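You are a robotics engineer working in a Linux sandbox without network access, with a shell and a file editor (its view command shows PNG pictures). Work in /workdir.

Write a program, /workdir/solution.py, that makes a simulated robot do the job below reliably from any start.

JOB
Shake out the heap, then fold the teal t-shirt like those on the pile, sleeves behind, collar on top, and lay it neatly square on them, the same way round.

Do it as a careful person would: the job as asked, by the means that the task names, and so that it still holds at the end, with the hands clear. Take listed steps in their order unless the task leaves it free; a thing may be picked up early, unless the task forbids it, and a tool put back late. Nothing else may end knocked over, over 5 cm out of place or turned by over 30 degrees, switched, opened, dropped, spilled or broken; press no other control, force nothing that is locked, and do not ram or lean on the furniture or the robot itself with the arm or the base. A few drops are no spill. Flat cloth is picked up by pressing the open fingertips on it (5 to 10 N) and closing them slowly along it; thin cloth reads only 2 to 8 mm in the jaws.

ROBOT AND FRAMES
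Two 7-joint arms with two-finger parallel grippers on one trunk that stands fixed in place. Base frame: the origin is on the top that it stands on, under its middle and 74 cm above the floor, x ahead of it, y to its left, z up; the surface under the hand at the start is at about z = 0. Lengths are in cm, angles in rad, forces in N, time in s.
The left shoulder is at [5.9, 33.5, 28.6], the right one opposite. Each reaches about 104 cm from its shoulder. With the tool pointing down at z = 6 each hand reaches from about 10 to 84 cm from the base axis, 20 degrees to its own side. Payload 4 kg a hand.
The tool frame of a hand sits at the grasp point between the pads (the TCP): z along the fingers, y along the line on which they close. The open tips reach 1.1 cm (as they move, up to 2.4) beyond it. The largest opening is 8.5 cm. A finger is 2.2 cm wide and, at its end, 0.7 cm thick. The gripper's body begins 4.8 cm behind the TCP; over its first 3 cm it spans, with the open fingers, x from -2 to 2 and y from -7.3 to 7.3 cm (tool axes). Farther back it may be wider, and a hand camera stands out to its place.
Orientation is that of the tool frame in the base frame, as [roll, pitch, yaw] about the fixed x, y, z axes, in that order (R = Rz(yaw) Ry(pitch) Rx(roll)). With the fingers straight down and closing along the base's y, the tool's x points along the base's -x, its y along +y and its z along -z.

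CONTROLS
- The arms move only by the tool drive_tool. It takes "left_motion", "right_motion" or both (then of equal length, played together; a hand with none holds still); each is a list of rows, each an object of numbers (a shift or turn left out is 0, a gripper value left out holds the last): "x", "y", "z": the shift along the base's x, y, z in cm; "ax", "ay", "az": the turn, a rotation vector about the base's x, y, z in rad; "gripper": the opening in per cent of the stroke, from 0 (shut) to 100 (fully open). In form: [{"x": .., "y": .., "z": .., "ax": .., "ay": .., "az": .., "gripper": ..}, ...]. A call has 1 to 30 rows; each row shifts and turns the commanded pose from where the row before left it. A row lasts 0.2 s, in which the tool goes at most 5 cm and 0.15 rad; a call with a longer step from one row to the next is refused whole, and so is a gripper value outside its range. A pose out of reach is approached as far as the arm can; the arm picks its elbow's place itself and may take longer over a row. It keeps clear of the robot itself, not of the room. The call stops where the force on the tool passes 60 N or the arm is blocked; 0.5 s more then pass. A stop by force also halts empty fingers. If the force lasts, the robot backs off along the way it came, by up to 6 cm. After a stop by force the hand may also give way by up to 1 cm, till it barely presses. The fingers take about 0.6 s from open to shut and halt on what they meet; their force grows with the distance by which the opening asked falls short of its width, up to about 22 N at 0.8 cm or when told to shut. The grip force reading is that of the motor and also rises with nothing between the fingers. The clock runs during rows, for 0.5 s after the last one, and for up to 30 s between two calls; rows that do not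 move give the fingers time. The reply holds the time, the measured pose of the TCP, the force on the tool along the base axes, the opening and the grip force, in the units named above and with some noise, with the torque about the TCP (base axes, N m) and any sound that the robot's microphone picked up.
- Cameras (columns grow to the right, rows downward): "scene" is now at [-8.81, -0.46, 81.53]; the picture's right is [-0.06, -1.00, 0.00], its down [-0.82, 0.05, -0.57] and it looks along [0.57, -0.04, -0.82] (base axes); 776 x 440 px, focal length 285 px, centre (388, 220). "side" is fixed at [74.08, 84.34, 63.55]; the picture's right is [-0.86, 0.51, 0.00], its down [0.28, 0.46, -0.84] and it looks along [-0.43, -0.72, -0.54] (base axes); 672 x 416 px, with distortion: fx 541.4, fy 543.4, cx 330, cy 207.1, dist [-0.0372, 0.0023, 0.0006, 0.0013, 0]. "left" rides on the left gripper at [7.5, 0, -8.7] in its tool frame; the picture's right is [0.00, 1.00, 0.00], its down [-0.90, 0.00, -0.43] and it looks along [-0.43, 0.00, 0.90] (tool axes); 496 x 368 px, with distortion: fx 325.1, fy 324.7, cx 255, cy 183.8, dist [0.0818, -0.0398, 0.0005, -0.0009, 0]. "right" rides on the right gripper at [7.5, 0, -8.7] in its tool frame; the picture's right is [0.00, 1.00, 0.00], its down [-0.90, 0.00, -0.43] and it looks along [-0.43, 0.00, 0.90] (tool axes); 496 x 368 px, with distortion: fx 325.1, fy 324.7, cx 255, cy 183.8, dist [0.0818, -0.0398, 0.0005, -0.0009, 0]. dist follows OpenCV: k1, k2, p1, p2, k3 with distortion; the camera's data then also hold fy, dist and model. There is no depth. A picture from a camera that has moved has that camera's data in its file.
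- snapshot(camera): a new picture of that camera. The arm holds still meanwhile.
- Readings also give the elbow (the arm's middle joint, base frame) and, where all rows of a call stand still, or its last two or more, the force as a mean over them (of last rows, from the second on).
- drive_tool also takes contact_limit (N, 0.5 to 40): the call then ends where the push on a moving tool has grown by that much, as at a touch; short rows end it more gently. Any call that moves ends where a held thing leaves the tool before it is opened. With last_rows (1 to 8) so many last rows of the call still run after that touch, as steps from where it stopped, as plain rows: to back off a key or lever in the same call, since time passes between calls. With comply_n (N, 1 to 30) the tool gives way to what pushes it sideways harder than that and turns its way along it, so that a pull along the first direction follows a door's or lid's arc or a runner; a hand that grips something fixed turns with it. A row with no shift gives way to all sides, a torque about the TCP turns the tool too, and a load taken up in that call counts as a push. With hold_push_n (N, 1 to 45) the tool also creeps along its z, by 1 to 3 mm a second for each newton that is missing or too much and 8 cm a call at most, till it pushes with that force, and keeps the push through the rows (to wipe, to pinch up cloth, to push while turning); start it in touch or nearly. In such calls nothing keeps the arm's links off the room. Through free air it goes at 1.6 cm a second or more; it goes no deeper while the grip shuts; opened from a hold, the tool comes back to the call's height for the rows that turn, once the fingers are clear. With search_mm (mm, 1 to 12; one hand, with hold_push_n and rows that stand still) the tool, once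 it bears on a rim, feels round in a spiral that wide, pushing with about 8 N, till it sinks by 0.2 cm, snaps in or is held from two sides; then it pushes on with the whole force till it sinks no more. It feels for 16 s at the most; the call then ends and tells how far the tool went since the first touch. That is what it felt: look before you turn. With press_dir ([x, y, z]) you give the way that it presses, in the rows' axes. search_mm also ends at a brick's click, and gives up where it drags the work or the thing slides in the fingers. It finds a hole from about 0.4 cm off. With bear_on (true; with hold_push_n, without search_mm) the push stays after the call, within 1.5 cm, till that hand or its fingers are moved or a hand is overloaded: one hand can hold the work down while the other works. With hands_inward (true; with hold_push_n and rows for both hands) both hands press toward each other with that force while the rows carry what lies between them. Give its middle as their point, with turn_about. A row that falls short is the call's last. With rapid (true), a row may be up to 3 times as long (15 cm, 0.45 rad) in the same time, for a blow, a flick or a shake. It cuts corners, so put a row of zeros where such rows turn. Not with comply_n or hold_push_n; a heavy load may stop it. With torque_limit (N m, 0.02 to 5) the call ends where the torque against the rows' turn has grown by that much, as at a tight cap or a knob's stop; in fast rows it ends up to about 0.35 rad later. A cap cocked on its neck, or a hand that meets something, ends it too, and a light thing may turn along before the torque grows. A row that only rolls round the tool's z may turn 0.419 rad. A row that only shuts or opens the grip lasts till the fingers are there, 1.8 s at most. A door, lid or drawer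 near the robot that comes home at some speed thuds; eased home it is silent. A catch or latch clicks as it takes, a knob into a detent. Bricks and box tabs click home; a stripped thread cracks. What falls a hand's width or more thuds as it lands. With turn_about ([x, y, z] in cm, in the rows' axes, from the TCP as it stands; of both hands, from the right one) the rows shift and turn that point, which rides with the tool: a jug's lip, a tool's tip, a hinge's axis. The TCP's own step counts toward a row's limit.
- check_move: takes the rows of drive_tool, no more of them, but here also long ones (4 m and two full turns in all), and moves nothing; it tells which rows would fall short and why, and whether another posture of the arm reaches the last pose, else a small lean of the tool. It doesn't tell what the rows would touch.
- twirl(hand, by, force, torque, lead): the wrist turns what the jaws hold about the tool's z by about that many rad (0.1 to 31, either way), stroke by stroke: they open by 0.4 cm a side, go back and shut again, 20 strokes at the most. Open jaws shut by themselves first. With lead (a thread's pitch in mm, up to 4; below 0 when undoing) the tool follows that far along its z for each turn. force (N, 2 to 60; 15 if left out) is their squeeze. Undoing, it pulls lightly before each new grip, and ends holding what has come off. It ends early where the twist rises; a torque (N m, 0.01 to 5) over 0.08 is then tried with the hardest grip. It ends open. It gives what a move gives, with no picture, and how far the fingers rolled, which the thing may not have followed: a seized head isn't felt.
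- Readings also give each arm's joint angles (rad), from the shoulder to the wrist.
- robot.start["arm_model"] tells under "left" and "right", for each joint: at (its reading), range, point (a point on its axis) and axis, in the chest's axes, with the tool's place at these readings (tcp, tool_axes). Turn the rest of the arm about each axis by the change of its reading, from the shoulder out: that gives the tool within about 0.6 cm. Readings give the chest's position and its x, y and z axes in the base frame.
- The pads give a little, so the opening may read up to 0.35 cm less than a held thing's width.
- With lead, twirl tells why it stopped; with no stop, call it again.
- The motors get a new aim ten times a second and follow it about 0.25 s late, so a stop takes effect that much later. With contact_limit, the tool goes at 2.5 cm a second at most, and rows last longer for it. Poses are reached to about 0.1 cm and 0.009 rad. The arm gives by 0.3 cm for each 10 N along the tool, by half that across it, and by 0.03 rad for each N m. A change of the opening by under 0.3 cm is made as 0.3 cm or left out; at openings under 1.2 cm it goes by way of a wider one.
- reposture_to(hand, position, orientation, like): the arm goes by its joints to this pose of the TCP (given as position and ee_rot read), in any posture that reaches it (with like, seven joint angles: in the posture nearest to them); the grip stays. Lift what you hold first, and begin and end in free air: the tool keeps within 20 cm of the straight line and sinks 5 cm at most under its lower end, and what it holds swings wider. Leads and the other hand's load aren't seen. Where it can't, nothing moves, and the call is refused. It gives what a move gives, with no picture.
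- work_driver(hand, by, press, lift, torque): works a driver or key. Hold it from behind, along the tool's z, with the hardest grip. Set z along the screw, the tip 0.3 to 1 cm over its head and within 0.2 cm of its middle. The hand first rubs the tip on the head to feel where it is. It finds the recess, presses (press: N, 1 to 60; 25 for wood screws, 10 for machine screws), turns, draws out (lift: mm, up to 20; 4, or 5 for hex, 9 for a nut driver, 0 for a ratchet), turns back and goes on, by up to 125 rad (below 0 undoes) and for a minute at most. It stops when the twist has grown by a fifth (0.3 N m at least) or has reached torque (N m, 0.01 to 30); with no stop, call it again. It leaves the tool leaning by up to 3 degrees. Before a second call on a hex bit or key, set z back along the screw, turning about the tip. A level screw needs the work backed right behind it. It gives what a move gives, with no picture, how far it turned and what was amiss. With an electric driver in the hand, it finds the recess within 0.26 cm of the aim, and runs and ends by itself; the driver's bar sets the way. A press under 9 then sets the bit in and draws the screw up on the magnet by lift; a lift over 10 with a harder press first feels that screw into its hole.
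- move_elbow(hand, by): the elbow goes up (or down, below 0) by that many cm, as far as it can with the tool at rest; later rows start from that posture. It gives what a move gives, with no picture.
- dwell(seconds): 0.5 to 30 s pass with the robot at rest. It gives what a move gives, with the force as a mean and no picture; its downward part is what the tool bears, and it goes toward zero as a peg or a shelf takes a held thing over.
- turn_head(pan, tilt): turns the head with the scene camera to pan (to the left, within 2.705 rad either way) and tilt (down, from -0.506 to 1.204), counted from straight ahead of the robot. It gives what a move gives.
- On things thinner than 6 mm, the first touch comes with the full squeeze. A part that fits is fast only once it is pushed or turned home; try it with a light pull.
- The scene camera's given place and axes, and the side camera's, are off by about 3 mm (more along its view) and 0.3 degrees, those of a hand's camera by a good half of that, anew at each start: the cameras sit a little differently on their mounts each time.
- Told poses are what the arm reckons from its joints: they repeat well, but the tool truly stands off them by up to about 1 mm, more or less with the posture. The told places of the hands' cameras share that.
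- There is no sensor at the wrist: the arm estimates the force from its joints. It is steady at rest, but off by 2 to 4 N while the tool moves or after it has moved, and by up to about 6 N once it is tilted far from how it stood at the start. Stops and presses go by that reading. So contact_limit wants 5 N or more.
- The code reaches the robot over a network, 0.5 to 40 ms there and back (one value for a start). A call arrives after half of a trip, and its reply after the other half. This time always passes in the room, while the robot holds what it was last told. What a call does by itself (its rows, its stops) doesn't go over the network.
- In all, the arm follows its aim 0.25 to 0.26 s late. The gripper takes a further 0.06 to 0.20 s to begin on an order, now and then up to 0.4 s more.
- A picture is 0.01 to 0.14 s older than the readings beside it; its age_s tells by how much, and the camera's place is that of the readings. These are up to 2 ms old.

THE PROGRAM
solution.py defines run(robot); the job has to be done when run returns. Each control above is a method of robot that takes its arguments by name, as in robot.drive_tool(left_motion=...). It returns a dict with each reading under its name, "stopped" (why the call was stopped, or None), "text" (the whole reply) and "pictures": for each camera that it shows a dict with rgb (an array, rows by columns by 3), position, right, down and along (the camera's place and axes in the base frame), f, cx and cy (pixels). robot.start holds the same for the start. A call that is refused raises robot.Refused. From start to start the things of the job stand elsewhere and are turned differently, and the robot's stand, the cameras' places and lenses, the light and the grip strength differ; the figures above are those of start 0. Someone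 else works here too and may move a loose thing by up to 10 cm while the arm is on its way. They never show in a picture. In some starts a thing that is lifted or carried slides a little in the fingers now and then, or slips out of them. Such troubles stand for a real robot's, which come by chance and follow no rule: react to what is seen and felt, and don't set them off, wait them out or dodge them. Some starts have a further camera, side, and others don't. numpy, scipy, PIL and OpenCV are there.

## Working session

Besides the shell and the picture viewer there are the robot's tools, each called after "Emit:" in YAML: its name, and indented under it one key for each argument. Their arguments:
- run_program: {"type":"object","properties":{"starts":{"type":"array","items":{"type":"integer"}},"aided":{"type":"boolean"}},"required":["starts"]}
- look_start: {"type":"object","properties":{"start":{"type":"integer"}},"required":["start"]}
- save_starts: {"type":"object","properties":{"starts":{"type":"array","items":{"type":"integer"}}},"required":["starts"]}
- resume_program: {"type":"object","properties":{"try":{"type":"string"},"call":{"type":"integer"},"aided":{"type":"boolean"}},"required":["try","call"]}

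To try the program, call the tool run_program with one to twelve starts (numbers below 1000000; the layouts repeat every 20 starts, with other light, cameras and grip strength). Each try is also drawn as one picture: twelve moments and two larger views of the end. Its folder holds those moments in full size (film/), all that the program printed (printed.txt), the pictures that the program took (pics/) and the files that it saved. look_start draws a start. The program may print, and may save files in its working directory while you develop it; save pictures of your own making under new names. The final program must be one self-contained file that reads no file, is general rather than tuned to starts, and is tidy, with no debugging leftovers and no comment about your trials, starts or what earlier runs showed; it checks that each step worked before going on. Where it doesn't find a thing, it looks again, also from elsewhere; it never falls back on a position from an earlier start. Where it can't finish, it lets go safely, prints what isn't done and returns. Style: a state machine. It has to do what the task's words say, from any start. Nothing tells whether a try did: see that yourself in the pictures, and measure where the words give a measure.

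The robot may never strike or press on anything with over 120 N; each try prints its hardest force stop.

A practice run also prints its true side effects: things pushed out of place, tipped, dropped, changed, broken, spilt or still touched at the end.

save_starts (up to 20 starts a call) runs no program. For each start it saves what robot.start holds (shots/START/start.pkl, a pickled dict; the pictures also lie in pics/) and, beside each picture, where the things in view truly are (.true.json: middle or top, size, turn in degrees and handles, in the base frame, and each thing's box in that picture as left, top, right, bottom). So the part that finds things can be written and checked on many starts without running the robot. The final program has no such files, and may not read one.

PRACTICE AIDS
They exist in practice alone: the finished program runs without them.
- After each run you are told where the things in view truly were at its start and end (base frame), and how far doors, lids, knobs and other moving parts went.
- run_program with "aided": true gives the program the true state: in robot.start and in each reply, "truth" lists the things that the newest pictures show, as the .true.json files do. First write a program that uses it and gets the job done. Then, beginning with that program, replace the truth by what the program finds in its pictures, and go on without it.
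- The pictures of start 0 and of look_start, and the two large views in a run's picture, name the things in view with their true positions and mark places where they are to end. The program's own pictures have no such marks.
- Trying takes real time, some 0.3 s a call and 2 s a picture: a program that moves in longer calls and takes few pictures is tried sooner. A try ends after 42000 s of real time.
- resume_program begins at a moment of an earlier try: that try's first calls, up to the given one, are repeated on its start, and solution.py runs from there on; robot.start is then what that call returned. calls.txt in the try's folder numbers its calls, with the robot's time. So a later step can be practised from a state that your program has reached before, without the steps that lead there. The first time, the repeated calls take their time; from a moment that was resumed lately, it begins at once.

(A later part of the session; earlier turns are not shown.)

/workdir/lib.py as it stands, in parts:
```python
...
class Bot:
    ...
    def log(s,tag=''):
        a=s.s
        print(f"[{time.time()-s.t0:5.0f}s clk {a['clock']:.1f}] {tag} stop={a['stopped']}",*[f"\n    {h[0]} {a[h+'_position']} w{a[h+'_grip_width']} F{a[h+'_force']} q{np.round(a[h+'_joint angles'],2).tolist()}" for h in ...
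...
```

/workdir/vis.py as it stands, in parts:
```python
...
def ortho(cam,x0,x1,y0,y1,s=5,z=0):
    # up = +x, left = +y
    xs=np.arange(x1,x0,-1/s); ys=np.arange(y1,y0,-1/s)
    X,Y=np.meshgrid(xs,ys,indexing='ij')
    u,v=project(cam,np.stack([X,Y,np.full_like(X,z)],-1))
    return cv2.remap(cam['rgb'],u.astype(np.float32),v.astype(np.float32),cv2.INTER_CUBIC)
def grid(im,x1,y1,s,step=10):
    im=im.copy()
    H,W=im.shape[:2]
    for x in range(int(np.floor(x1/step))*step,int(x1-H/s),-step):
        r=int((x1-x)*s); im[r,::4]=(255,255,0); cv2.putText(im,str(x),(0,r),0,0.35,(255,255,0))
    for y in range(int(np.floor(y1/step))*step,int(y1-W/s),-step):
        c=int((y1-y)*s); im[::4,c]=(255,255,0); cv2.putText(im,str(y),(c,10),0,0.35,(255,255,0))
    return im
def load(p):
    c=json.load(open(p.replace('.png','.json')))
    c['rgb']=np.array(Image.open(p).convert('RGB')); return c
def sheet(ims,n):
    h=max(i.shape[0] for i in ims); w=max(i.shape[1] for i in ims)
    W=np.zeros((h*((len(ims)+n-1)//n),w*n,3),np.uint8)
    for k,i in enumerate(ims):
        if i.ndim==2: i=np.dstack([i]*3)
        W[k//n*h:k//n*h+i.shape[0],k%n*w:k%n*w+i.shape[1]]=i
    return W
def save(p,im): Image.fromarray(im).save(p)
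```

View /workdir/v/a.png

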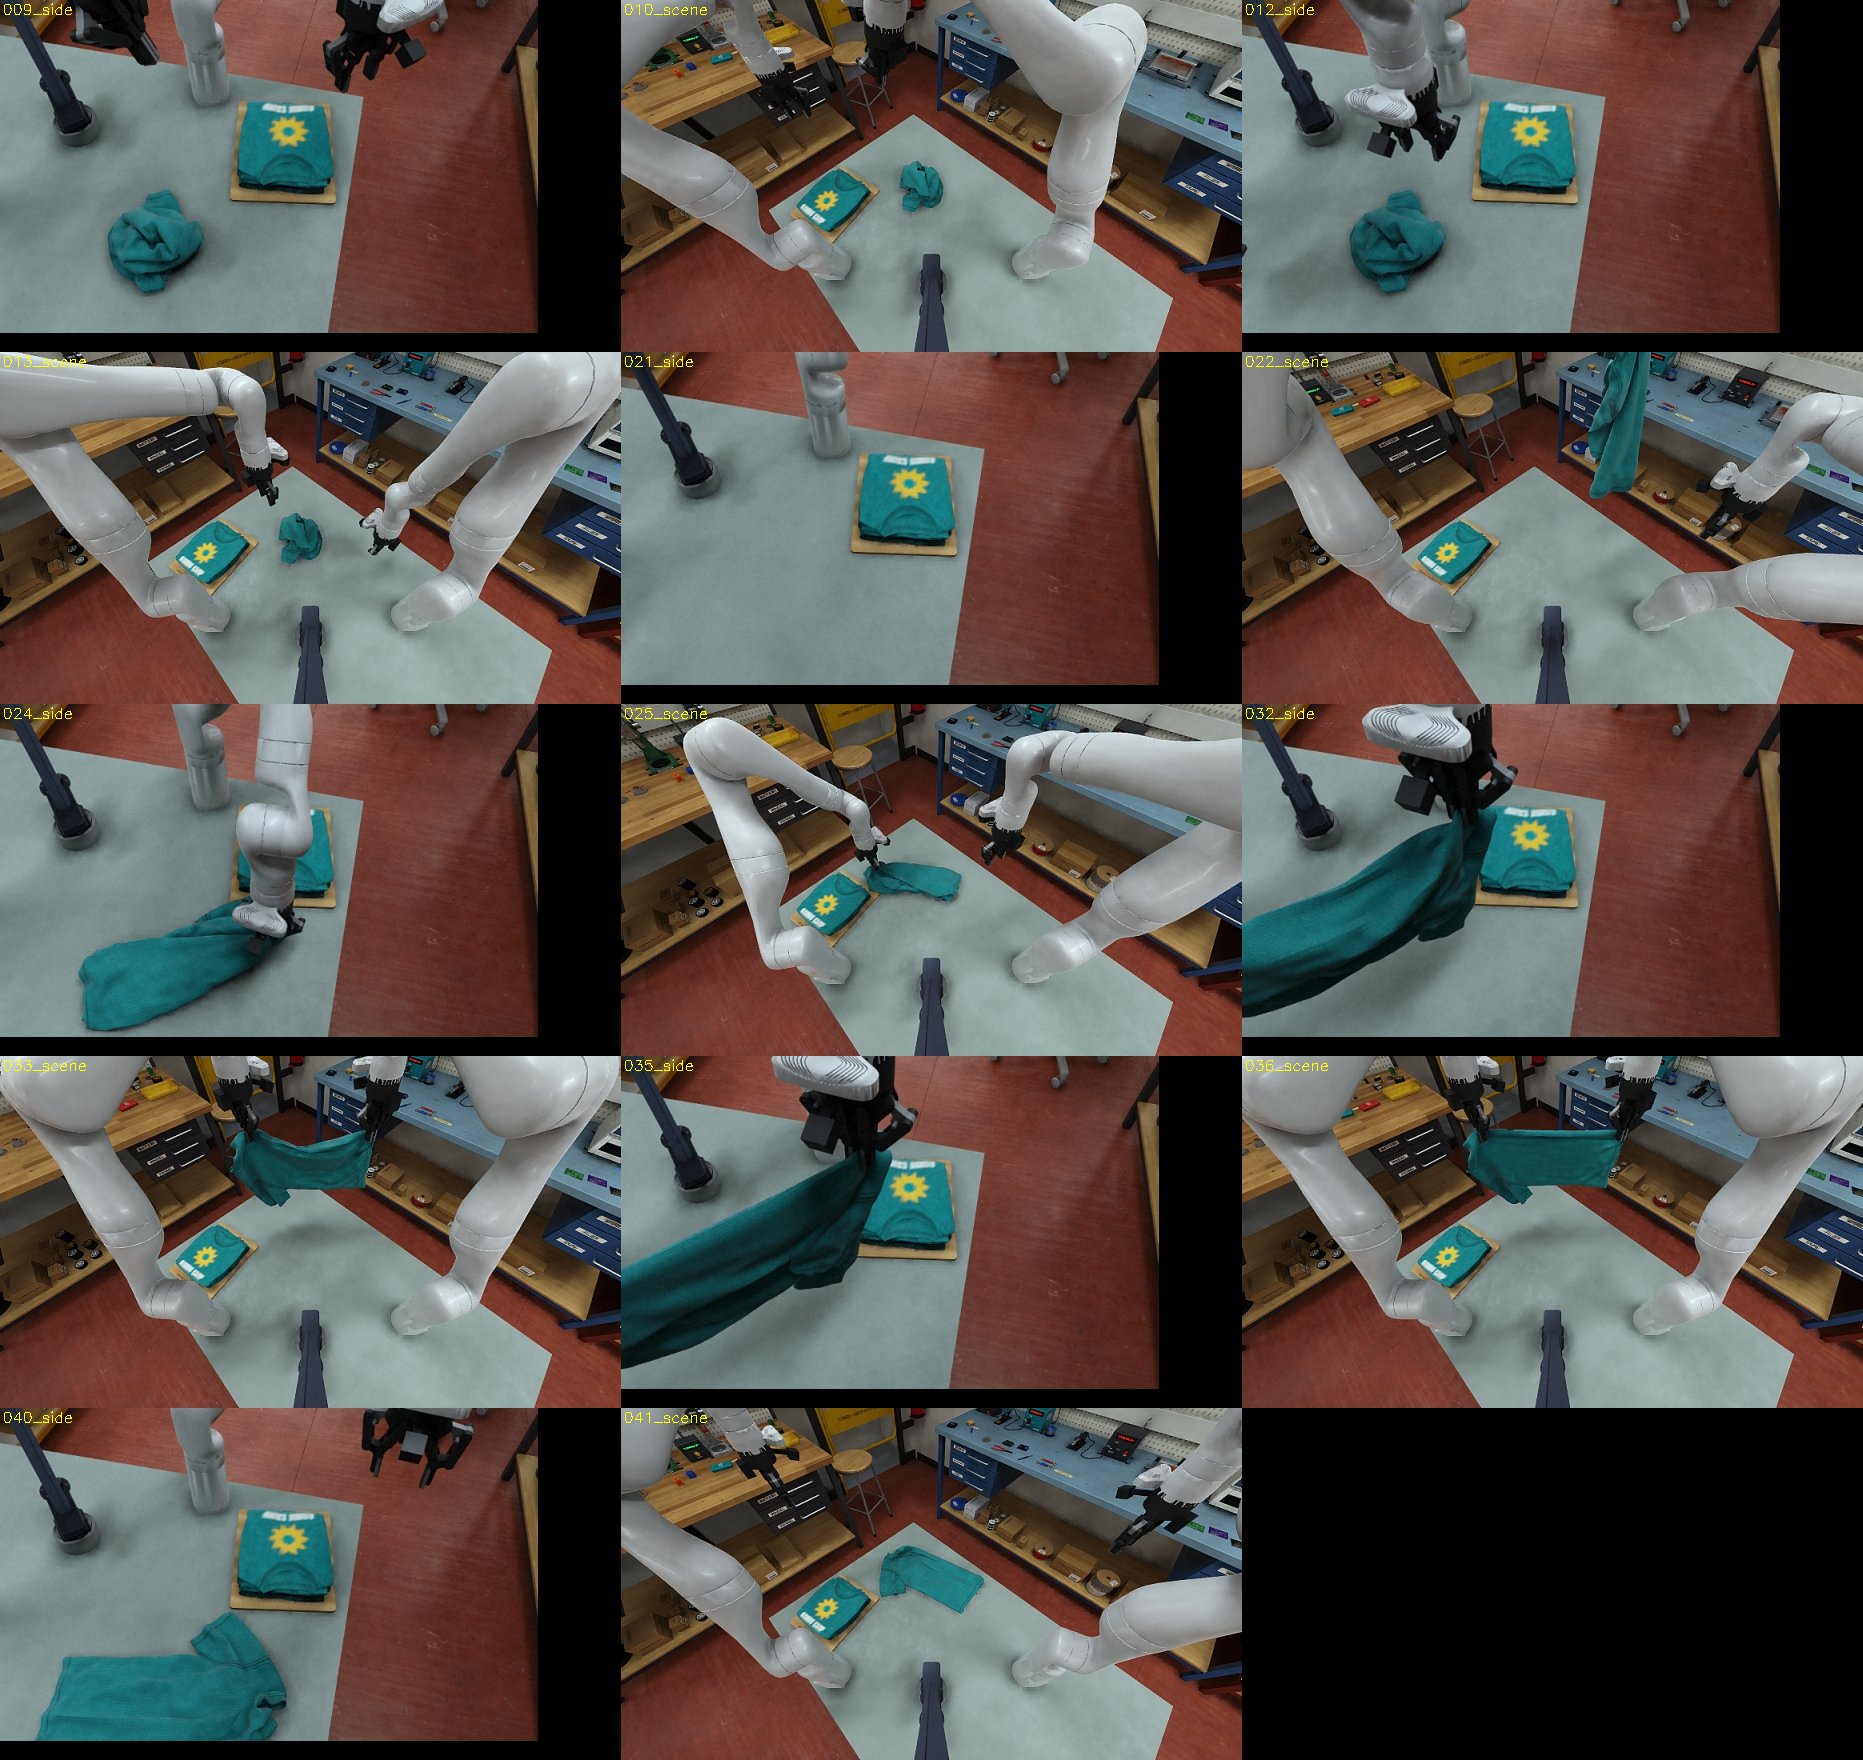

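```bash
cd /workdir; grep -E '^\[|  T|tip' runs/005_start1/printed.txt | cut -c1-140 | sed -n 5,18p; grep -A2 pinch runs/005_start[01]/printed.txt | cut -c18-100; ls runs/005_start1/pics | grep png | tr '\n' ' '; python3 -c "
from vis import *
import glob
ims=[]
for s in (4,1):
    for c in ('scene','side'):
        f=sorted(glob.glob(f'runs/005_start{s}/pics/*{c}.png'))[-1]
        ims.append(grid(ortho(load(f),22,72,-30,35,8,0.4),72,35,8))
for s in (4,1):
    for f in sorted(glob.glob(f'runs/005_start{s}/pics/*right.png'))[1:]:
        ims.append(load(f)['rgb'])
f=sorted(glob.glob(f'runs/005_start1/pics/*scene.png'))[-2]
ims.append(load(f)['rgb'][:400,150:650])
save('v/a.png',sheet(ims,3))
"
```

```text
[   53s clk 10.2] heap rows=8 miss=[0.1] stop=None 
[  148s clk 14.8] lift rows=18 miss=[0.1] stop=None 
    T [[42.2, 8.3, 0.2], [38.1, 1.6, 0.1], [28.0, 8.7, 0.1], [45.6, 2.0, 0.3]] neck [25.9, 0.2, 0.2] open 0.17 top 11.5
[  164s clk 17.8] lay rows=10 miss=[0.0, 0.1] stop=None 
    T [[42.2, 8.3, 0.2], [38.1, 1.6, 0.1], [28.0, 8.7, 0.1], [45.6, 2.0, 0.3]] neck [25.9, 0.2, 0.2] open 0.17 top 11.5
    tip [44.18666667  8.90666667] [0.8365704  0.54785944]
[  195s clk 20.1] over rows=6 miss=[0.0] stop=None 
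[  332s clk 23.6] pinch stop=None 
    T [[42.5, 8.0, 0.1], [37.9, 2.0, 0.2], [28.0, 8.7, 0.1], [45.5, 3.2, 0.4]] neck [26.0, -0.1, 0.2] open 0.17 top 11.4
[  539s clk 29.1] lift2 rows=23 miss=[0.4, 0.1] stop=None 
    T [[37.7, -13.6, 69.6], [40.2, -10.5, 43.4], [32.0, -12.4, 34.3], [44.0, -14.2, 55.7]] neck [38.3, -13.9, 45.5] open 0.1 top 73.0
[  670s clk 32.5] lay2 rows=13 miss=[1.6, 0.1] stop=None 
    T [[49.0, 24.8, 0.4], [43.7, 7.2, 0.2], [31.1, -3.8, 0.7], [49.4, 6.8, 0.7]] neck [41.7, 4.6, 0.7] open 0.3 top 6.4
    tip [30.28 -3.64] [-0.15308865 -0.98821246]
rinted.txt:[  348s clk 23.8] pinch stop=None 
rinted.txt-    l [39.86, 9.77, 4.06] w0.73 F[-2.2, -0.9, 7.7] q[0.15, 0.76, -0.66, 
rinted.txt-    r [28.03, -24.88, 8.04] w0.0 F[0.1, 0.9, -1.3] q[0.54, 0.31, 0.23, 2

rinted.txt:    tip,out=find_tip(cam,np.array([-0.3,-0.95]),pile); pinch(b,'right',t
rinted.txt-            ~~~~~~~~^^^^^^^^^^^^^^^^^^^^^^^^^^^^^^^^^
rinted.txt-  File "solution.py", line 133, in find_tip

rinted.txt:[  332s clk 23.6] pinch stop=None 
rinted.txt-    l [42.65, 7.68, 3.0] w0.84 F[0.8, -1.7, 7.7] q[0.61, 0.71, 0.01, 1.8
rinted.txt-    r [27.97, -25.02, 8.0] w0.0 F[0.0, 1.1, -0.9] q[0.5, 0.31, 0.19, 2.4

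rinted.txt:[  934s clk 38.2] pinch stop=None 
rinted.txt-    l [48.34, 24.55, 3.12] w0.76 F[-2.9, -8.3, 32.7] q[0.08, 0.7, -0.17,
rinted.txt-    r [30.82, -1.78, 2.62] w0.32 F[3.7, -0.1, 7.1] q[0.8, 0.67, -0.14, 2
000_left.png 000_right.png 000_scene.png 000_side.png 009_side.png 010_scene.png 012_side.png 013_scene.png 014_left.png 018_left.png 021_side.png 022_scene.png 024_side.png 025_scene.png 026_right.png 030_right.png 032_side.png 033_scene.png 035_side.png 036_scene.png 040_side.png 041_scene.png 
```

View /workdir/v/a.png

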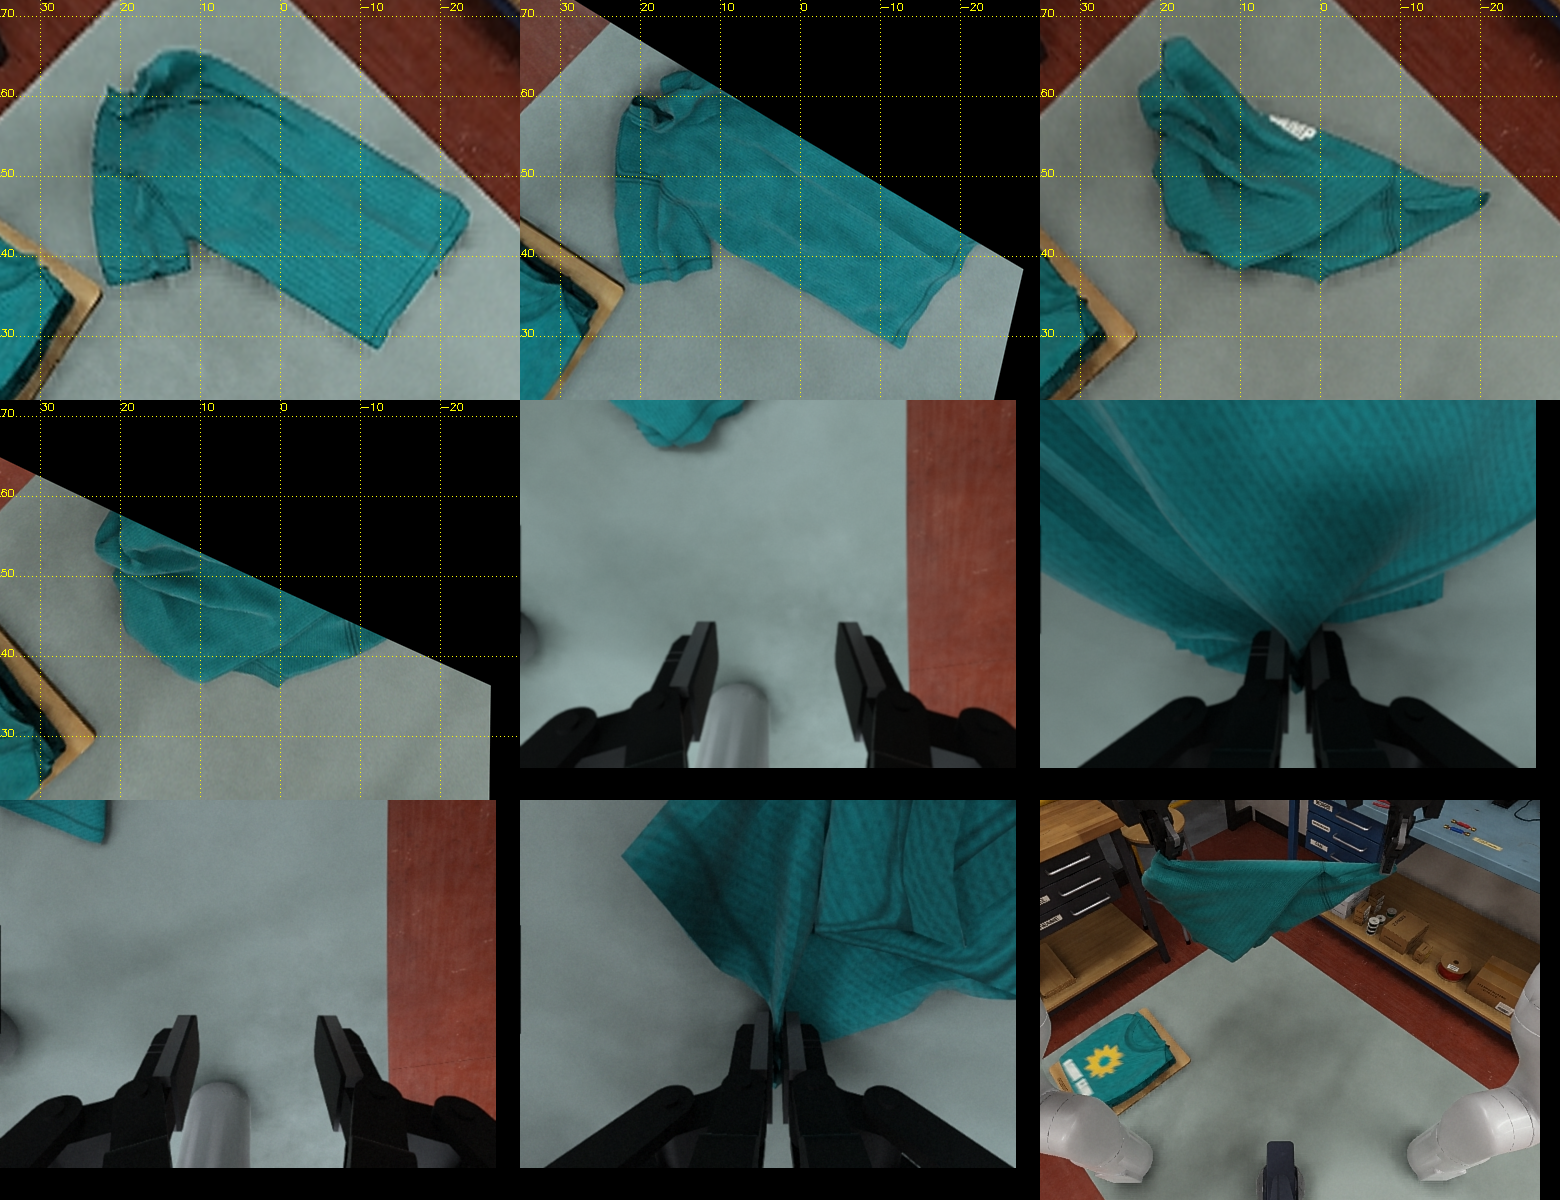

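```bash
cd /workdir
mkdir -p src; cat > src/a_geo.py <<'EOF'
"""Shake out a crumpled t-shirt, fold it like those on the pile and lay it on them."""
import itertools

import cv2
import numpy as np
from scipy.optimize import minimize
from scipy.spatial.transform import Rotation

HANDS = ("left", "right")

# ---------------------------------------------------------------- geometry


def unit(v):
    v = np.asarray(v, float)
    return v / np.maximum(np.linalg.norm(v, axis=-1, keepdims=True), 1e-9)


def heading_of(v):
    v = np.asarray(v, float)
    return np.arctan2(v[..., 1], v[..., 0])


def direction(angle):
    return np.stack([np.cos(angle), np.sin(angle)], -1)


def left_of(v):
    v = np.asarray(v, float)
    return np.stack([-v[..., 1], v[..., 0]], -1)


def wrap(angle):
    return (angle + np.pi) % (2 * np.pi) - np.pi


def turned(points, angle):
    points = np.asarray(points, float)
    return points * np.cos(angle) + left_of(points) * np.sin(angle)


def at_height(xy, z):
    xy = np.asarray(xy, float)
    return np.concatenate([xy, np.broadcast_to(z, xy.shape[:-1])[..., None]], -1)


def length(v):
    return np.linalg.norm(v, axis=-1)


# ---------------------------------------------------------------- arm model
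# A hand's pose is [x, y, z, heading, lean_x, lean_y]: the tool points down with its
# camera towards the heading, and is then turned by the level rotation vector lean.

SHOULDER = {"left": np.array([6.0, 33.0, 28.6]), "right": np.array([6.0, -33.0, 28.6])}
UPPER_ARM, FOREARM, HAND_LENGTH = 42.1, 31.4, 31.4
MAST = np.array([[0.0, 0, 3, 6.5], [2.0, 0, 9, 5.5]]
                + [[-3 - z / 12, 0, z, 4.5] for z in range(14, 85, 7)])


def tool_axes(pose):
    """Rotation matrices of the tool for poses (..., 6)."""
    pose = np.asarray(pose, float)
    flat = pose.reshape(-1, 6)
    c, s = np.cos(flat[:, 3]), np.sin(flat[:, 3])
    zero = np.zeros_like(c)
    down = np.stack([c, s, zero, s, -c, zero, zero, zero, zero - 1], -1).reshape(-1, 3, 3)
    lean = Rotation.from_rotvec(at_height(flat[:, 4:], 0.0)).as_matrix()
    return (lean @ down).reshape(pose.shape[:-1] + (3, 3))


def lean_towards(xy, angle):
    """The lean that swings the fingers by angle towards the level direction xy."""
    return -left_of(unit(xy)) * np.asarray(angle)[..., None]


def posture(hand, tcp, axes):
    """Elbow-up posture: elbow, wrist, wrist bend and the roll of the last joint."""
    shoulder, tool_z = SHOULDER[hand], axes[..., 2]
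    wrist = tcp - HAND_LENGTH * tool_z
    line = unit(wrist - shoulder)
    span = np.clip(length(wrist - shoulder), 12, UPPER_ARM + FOREARM - 0.1)[..., None]
    along = (span ** 2 + UPPER_ARM ** 2 - FOREARM ** 2) / (2 * span)
    upward = unit(np.array([0, 0, 1.0]) - line * line[..., 2:])
    elbow = shoulder + line * along + upward * np.sqrt(np.maximum(UPPER_ARM ** 2 - along ** 2, 0))
    fore = np.einsum("...i,...ij->...j", unit(wrist - elbow), axes)
    return elbow, wrist, np.arccos(np.clip(fore[..., 2], -1, 1)), np.arctan2(fore[..., 1], fore[..., 0])


def reaching(hand, xyz, heading):
    """Poses at xyz, leaning outward just as far as height and distance demand."""
    xyz = np.asarray(xyz, float)
    out = xyz[..., :2] - SHOULDER[hand][:2]
    leans = np.linspace(0, 1.5, 31)
    radial = length(out)[..., None] - HAND_LENGTH * np.sin(leans)
    rise = (xyz[..., 2:] - SHOULDER[hand][2]) + HAND_LENGTH * np.cos(leans)
    span = np.hypot(radial, rise)
    inner = np.arccos(np.clip((span ** 2 + FOREARM ** 2 - UPPER_ARM ** 2) / (2 * span * FOREARM), -1, 1))
    bend = np.arctan2(rise, radial) - inner + np.pi / 2 - leans
    fits = (span < 70.5) & (bend < 1.88)
    lean = np.where(fits.any(-1), leans[fits.argmax(-1)], leans[-1])
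    heading = np.broadcast_to(heading, lean.shape)
    return np.concatenate([xyz, heading[..., None], lean_towards(out, lean)], -1)


def arm_spheres(hand, tcp, axes, elbow, wrist):
    """Spheres (..., n, 4) that cover an arm."""
    shoulder = SHOULDER[hand]
    parts = [(np.broadcast_to(shoulder * [1, 1, f], tcp.shape), 5.2) for f in (0.1, 0.4, 0.7, 1.0)]
    parts += [(shoulder + (elbow - shoulder) * f, 5.2) for f in (0.17, 0.34, 0.5, 0.67, 0.84, 1.0)]
    parts += [(elbow + (wrist - elbow) * f, 4.8) for f in (0.2, 0.4, 0.6, 0.8, 1.0)]
    for x, z, radius in ((0, -25, 4.6), (0, -19, 4.4), (0, -13, 4.2), (0, -7, 4.0), (0, -1, 2.2),
                         (7.5, -9.5, 2.8), (5.0, -16, 3.6)):
        parts.append((tcp + axes[..., 0] * x + axes[..., 2] * z, radius))
    return np.stack([at_height(centre, radius) for centre, radius in parts], -2)


def gap_between(a, b):
    apart = length(a[..., :, None, :3] - b[..., None, :, :3])
    return (apart - a[..., :, None, 3] - b[..., None, :, 3]).min((-1, -2))


def ease(paths):
    """Least margin, in cm, to the limits of reach, joints and robot along paths {hand: (..., n, 6)}."""
    margins, bodies = [], []
    for hand, path in paths.items():
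        tcp, axes = path[..., :3], tool_axes(path)
        elbow, wrist, bend, roll = posture(hand, tcp, axes)
        span = length(wrist - SHOULDER[hand])
        body = arm_spheres(hand, tcp, axes, elbow, wrist)
        bodies.append(body)
        margins += [span - 24.6, 2 * (72.5 - span), 25 * (2.03 - bend),
                    15 * (2.95 - np.abs(np.unwrap(roll, axis=-1))), gap_between(body[..., 4:, :], MAST)]
    if len(bodies) == 2:
        margins.append(gap_between(*bodies) - 2)
    return np.min(margins, axis=(0, -1))
EOF
cat > src/b_see.py <<'EOF'


# ---------------------------------------------------------------- seeing
# Pictures are laid flat onto a map of the table: index [i, j] is the place ORIGIN + CELL * (i, j).

CELL = 0.25
ORIGIN = np.array([-15.0, -75.0])
MAP_SHAPE = (440, 600)
PLACES = ORIGIN + CELL * np.moveaxis(np.indices(MAP_SHAPE), 0, -1)


def to_map(xy):
    return (np.asarray(xy, float) - ORIGIN) / CELL


def sample(layer, xy):
    index = np.clip(np.rint(to_map(xy)).astype(int), 0, np.array(MAP_SHAPE) - 1)
    return layer[index[..., 0], index[..., 1]]


def filled(polygon):
    mask = np.zeros(MAP_SHAPE, np.uint8)
    cv2.fillPoly(mask, [np.rint(to_map(polygon)[:, ::-1] * 16).astype(np.int32)], 1, shift=4)
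    return mask > 0


def disc(radius):
    size = 2 * int(round(radius / CELL)) + 1
    return cv2.getStructuringElement(cv2.MORPH_ELLIPSE, (size, size))


def morph(mask, operation, radius):
    return cv2.morphologyEx(mask.astype(np.uint8), operation, disc(radius)) > 0


def signed_distance(mask):
    """Distance in cm from the mask's edge, positive inside."""
    inside = mask.astype(np.uint8)
    distance = [cv2.distanceTransform(m, cv2.DIST_L2, 5) for m in (inside, 1 - inside)]
    return CELL * np.where(mask, distance[0] - 0.5, 0.5 - distance[1])


def blobs(mask, least_area):
    """The connected parts of a mask with their holes filled, largest first."""
    contours, _ = cv2.findContours(mask.astype(np.uint8), cv2.RETR_EXTERNAL, cv2.CHAIN_APPROX_NONE)
    parts = []
    for contour in sorted(contours, key=cv2.contourArea, reverse=True):
        if cv2.contourArea(contour) * CELL ** 2 >= least_area:
            parts.append(cv2.drawContours(np.zeros(mask.shape, np.uint8), [contour], 0, 1, -1) > 0)
    return parts


def outline(mask):
    contours, _ = cv2.findContours(mask.astype(np.uint8), cv2.RETR_EXTERNAL, cv2.CHAIN_APPROX_NONE)
    return ORIGIN + CELL * np.concatenate(contours)[:, 0, ::-1]


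def hull(points):
    return cv2.convexHull(np.asarray(points, np.float32))[:, 0].astype(float)


def area(mask):
    return np.count_nonzero(mask) * CELL ** 2


def project(picture, xyz):
    """Column, row and depth of points in a picture."""
    offset = np.asarray(xyz, float) - picture["position"]
    depth = offset @ np.asarray(picture["along"])
    ahead = np.maximum(depth, 1.0)
    x, y = offset @ np.asarray(picture["right"]) / ahead, offset @ np.asarray(picture["down"]) / ahead
    lost = depth < 1.0
    if picture.get("dist") is not None:
        k1, k2, p1, p2, k3 = picture["dist"]
        r2 = x * x + y * y
        lost = lost | (r2 > 1.4)
        gain = 1 + r2 * (k1 + r2 * (k2 + r2 * k3))
        x, y = (x * gain + 2 * p1 * x * y + p2 * (r2 + 2 * x * x),
                y * gain + p1 * (r2 + 2 * y * y) + 2 * p2 * x * y)
    column = picture["cx"] + picture["f"] * x
    row = picture["cy"] + picture.get("fy", picture["f"]) * y
    return np.where(lost, -1e3, column), np.where(lost, -1e3, row), depth


def unblocked(picture, spheres, on_hand):
    """The pixels of a picture that neither the spheres nor a hand camera's open fingers hide."""
    free = np.ones(picture["rgb"].shape[:2], np.uint8)
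    pinhole = dict(picture, dist=None)
    for sphere in spheres:
        sight = sphere[:3] - picture["position"]
        across = unit(np.cross(sight, picture["right"]))
        turn = np.linspace(0, 2 * np.pi, 12, endpoint=False)[:, None]
        rim = sphere[:3] + 1.15 * sphere[3] * (np.cos(turn) * across
                                               + np.sin(turn) * unit(np.cross(sight, across)))
        column, row, depth = project(pinhole, rim)
        if depth.min() > 3:
            cv2.fillConvexPoly(free, np.rint(np.c_[column, row]).astype(np.int32), 0)
    if on_hand:
        row, column = np.indices(free.shape)
        free[(row > picture["cy"] + 0.11 * picture["f"])
             & (np.abs(column - picture["cx"]) > 0.29 * picture["f"])] = 0
    free[:2] = free[-2:] = free[:, :2] = free[:, -2:] = 0
    return free


def resample(picture, xyz):
    """Colours that a picture shows at the points xyz (rows, columns, 3), and where it shows any."""
    column, row, _ = (a.astype(np.float32) for a in project(picture, xyz))
    colour = cv2.remap(picture["rgb"], column, row, cv2.INTER_LINEAR)
    seen = cv2.remap(picture["free"], column, row, cv2.INTER_NEAREST) > 0
    return cv2.GaussianBlur(colour.astype(np.float32), (0, 0), 0.7) + 1, seen


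def is_teal(colour):
    r, g, b = np.moveaxis(colour, -1, 0)
    return (r < 0.62 * np.minimum(g, b)) & (g > 22) & (b < 1.4 * g) & (g < 1.3 * b)


def is_yellow(colour):
    r, g, b = np.moveaxis(colour, -1, 0)
    return (b < 0.55 * g) & (r > 0.8 * g) & (r < 1.3 * g) & (g > 60)


def is_wood(colour):
    r, g, b = np.moveaxis(colour, -1, 0)
    return (r > 1.08 * g) & (r < 1.6 * g) & (b < 0.85 * g)


class View:
    """Pictures laid flat at a height; the first picture that shows a place counts."""

    def __init__(self, pictures, height):
        self.colour = np.ones(MAP_SHAPE + (3,), np.float32)
        self.seen = np.zeros(MAP_SHAPE, bool)
        for picture in reversed(pictures):
            colour, seen = resample(picture, at_height(PLACES, height))
            self.colour[seen] = colour[seen]
            self.seen |= seen
        self.teal = is_teal(self.colour) & self.seen
        self.yellow = is_yellow(self.colour) & self.seen


def find_table(view):
    """The table top: the hull of the even grey that lies in front of the mast."""
    chroma = view.colour / view.colour[..., 1:2]
    near = view.seen & ~view.teal & (length(PLACES - [18, 0]) < 22)
    tint, level = np.median(chroma[near], 0), np.median(view.colour[near][:, 1])
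    grey = (view.seen & (np.abs(chroma - tint).max(-1) < 0.09)
            & (np.abs(np.log(view.colour[..., 1] / level)) < 0.55))
    parts = [p for p in blobs(morph(grey, cv2.MORPH_OPEN, 1.5), 100) if (p & near).any()]
    return filled(hull(np.concatenate([outline(p) for p in parts]))) if parts else None


def rectangle(mask):
    """Middle, angle and sizes of the rectangle that fits a mask, unmoved by small ears."""
    points = PLACES[mask]
    some = points[::5]

    def extent(cloud, angle):
        return np.percentile(turned(cloud, -angle), [2, 98], axis=0)

    angles = np.radians(np.arange(0, 90, 3.0))
    for step in (0.5, None):
        angle = min(angles, key=lambda a: np.prod(np.diff(extent(some, a), axis=0)))
        if step:
            angles = angle + np.radians(np.arange(-3, 3.1, step))
    low, high = extent(points, angle)
    return turned((low + high) / 2, angle), angle, (high - low) / 0.96
EOF
cat > t1.py <<'EOF'
exec(open('src/a_geo.py').read()+open('src/b_see.py').read())
import pickle, vis, time
def spheres(s):
    out=[MAST]
    for h in HANDS:
        tcp=np.array(s[h+'_position']); ax=Rotation.from_euler('xyz',s[h+'_ee_rot']).as_matrix()
        out.append(arm_spheres(h,tcp,ax,np.array(s[h+'_elbow']),tcp-HAND_LENGTH*ax[:,2]))
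    return np.concatenate(out)
if __name__=='__main__':
  ims=[]
  for i in (0,3,6,12,14,10):
    s=pickle.load(open(f'shots/{i}/start.pkl','rb')); p=s['pictures']['scene']; t=time.time()
    p['free']=unblocked(p,spheres(s),False); v=View([p],0.0); T=find_table(v); print(time.time()-t)
    im=(v.colour-1).astype(np.uint8); im[v.yellow]=(255,0,255); im[is_wood(v.colour)&T]=(255,128,0)
    for m,c in((T,(255,255,0)),(v.teal,(255,0,0))):
        cv2.drawContours(im,cv2.findContours(m.astype(np.uint8),cv2.RETR_LIST,1)[0],-1,c,1)
    ims.append(im[::-1,::-1])
  vis.save('v/a.png',vis.sheet(ims,3))
EOF
python3 t1.py
```

```text
0.0994422435760498
0.09760499000549316
0.07763671875
0.1200261116027832
numpy/_core/fromnumeric.py:3860: RuntimeWarning: Mean of empty slice.
  return _methods._mean(a, axis=axis, dtype=dtype,
numpy/_core/_methods.py:136: RuntimeWarning: invalid value encountered in divide
  ret = um.true_divide(
numpy/_core/_methods.py:144: RuntimeWarning: invalid value encountered in divide
  ret = ret.dtype.type(ret / rcount)
Traceback (most recent call last):
  File "/workdir/t1.py", line 14, in <module>
    im=(v.colour-1).astype(np.uint8); im[v.yellow]=(255,0,255); im[is_wood(v.colour)&T]=(255,128,0)
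                                                                   ~~~~~~~~~~~~~~~~~^~
TypeError: unsupported operand type(s) for &: 'bool' and 'NoneType'
```

View /workdir/v/a.png

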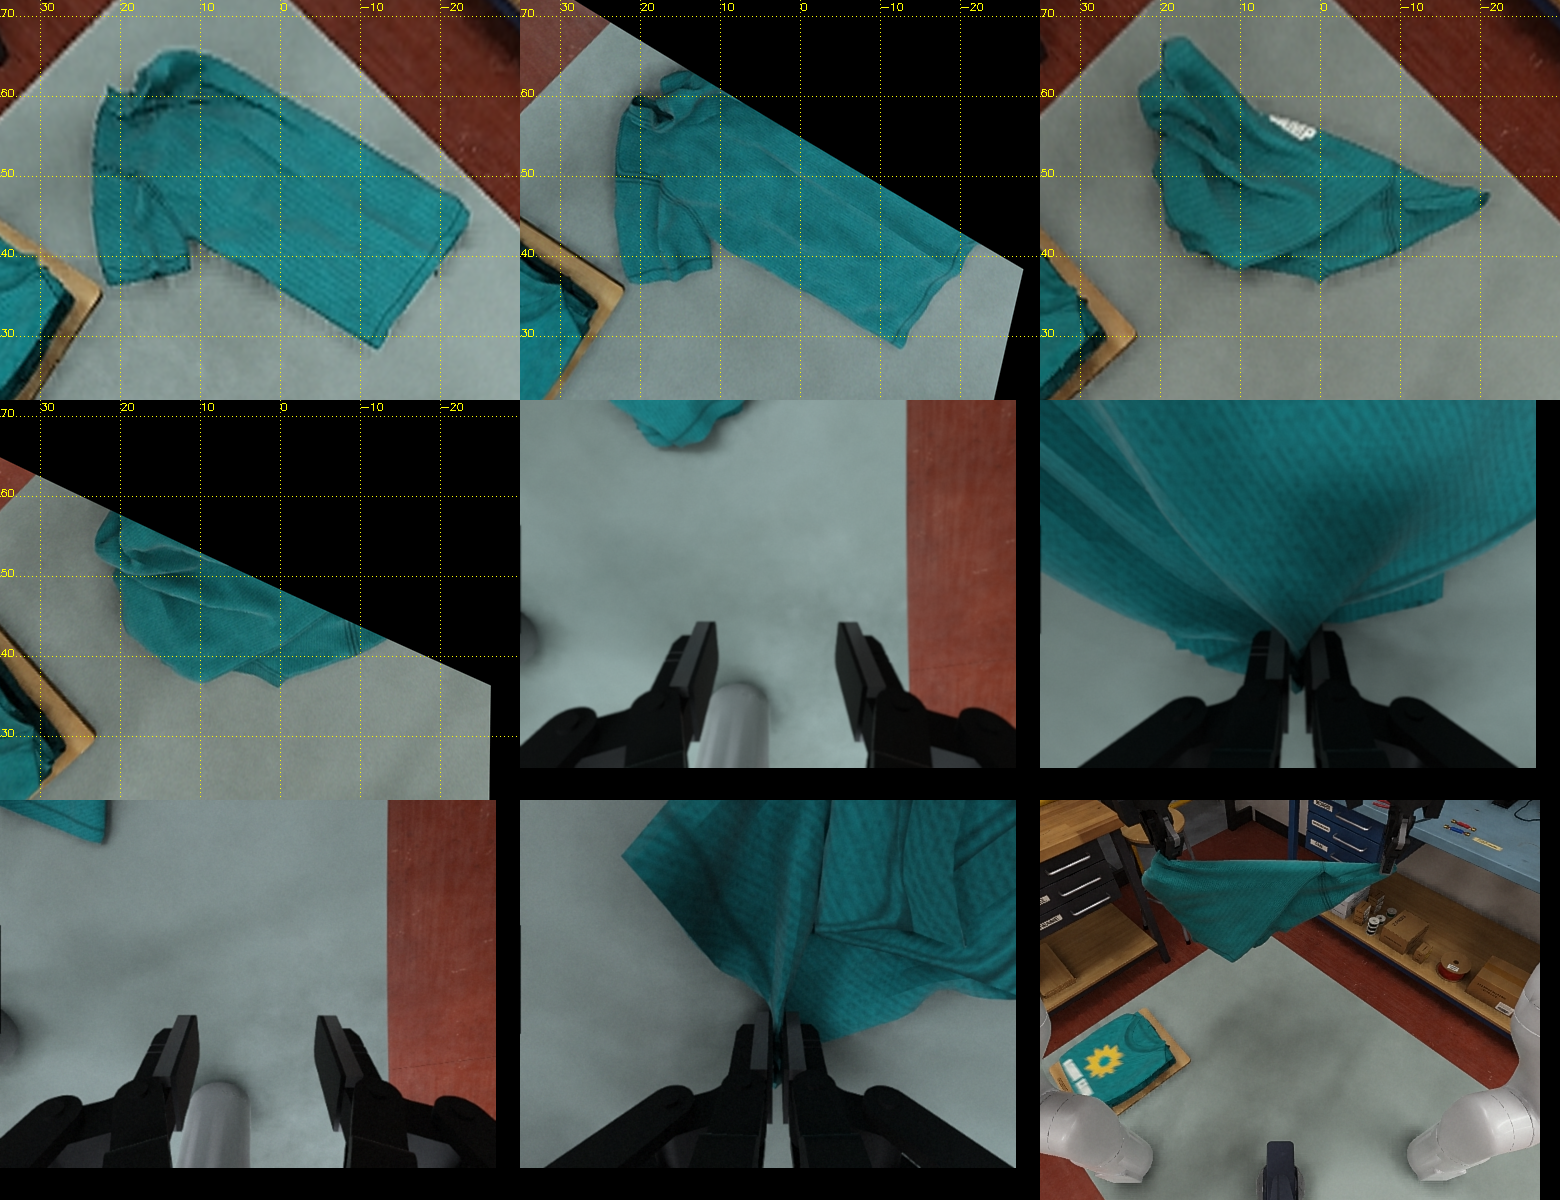

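```bash
cd /workdir; sed -i 's/if depth.min() > 3:/if depth.min() > 8:/; ' src/b_see.py; sed -i 's/for z in range(14, 85, 7)\])/for z in range(14, 71, 7)])/' src/a_geo.py; python3 t1.py
```

```text
0.09962010383605957
0.10559439659118652
0.09078693389892578
0.13182306289672852
numpy/_core/fromnumeric.py:3860: RuntimeWarning: Mean of empty slice.
  return _methods._mean(a, axis=axis, dtype=dtype,
numpy/_core/_methods.py:136: RuntimeWarning: invalid value encountered in divide
  ret = um.true_divide(
numpy/_core/_methods.py:144: RuntimeWarning: invalid value encountered in divide
  ret = ret.dtype.type(ret / rcount)
Traceback (most recent call last):
  File "/workdir/t1.py", line 14, in <module>
    im=(v.colour-1).astype(np.uint8); im[v.yellow]=(255,0,255); im[is_wood(v.colour)&T]=(255,128,0)
                                                                   ~~~~~~~~~~~~~~~~~^~
TypeError: unsupported operand type(s) for &: 'bool' and 'NoneType'
```

View /workdir/v/a.png

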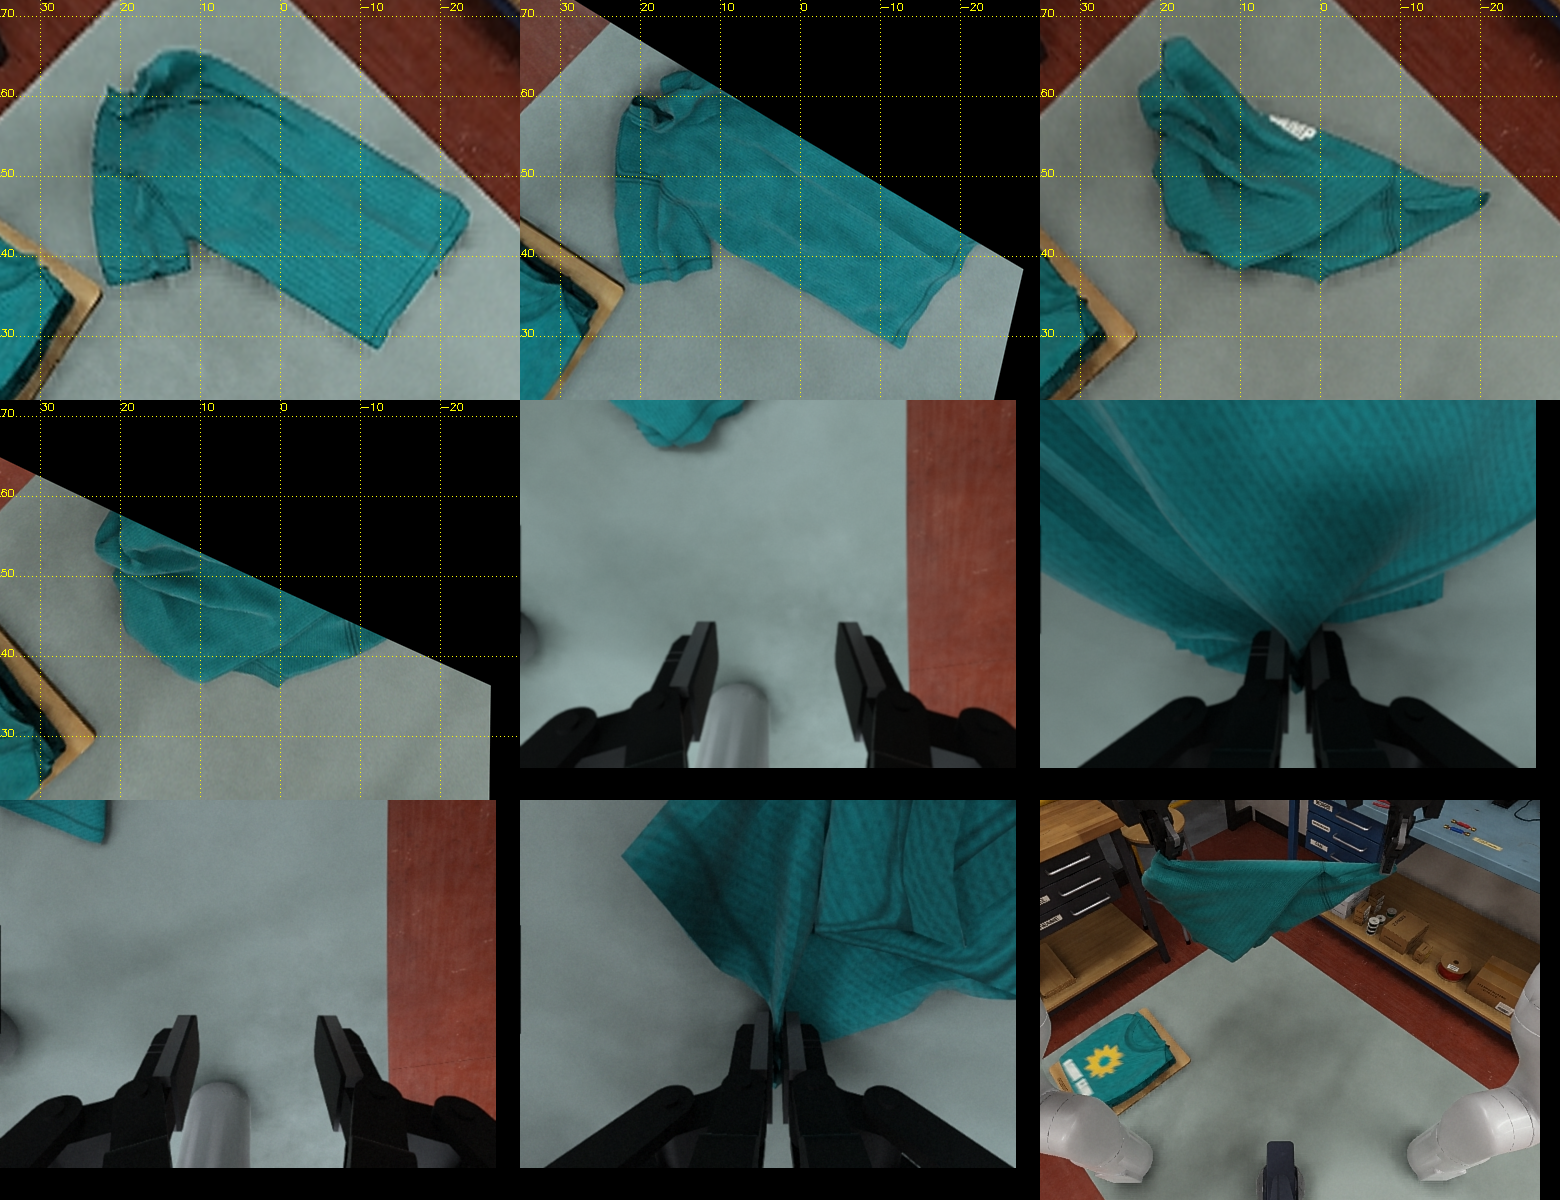

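```bash
cd /workdir; rm v/a.png; sed -i 's/out=\[MAST\]/out=[MAST[:6]]/' t1.py; python3 t1.py 2>&1 | tail -3
```

```text
0.07934713363647461
0.08628559112548828
0.09935379028320312
```

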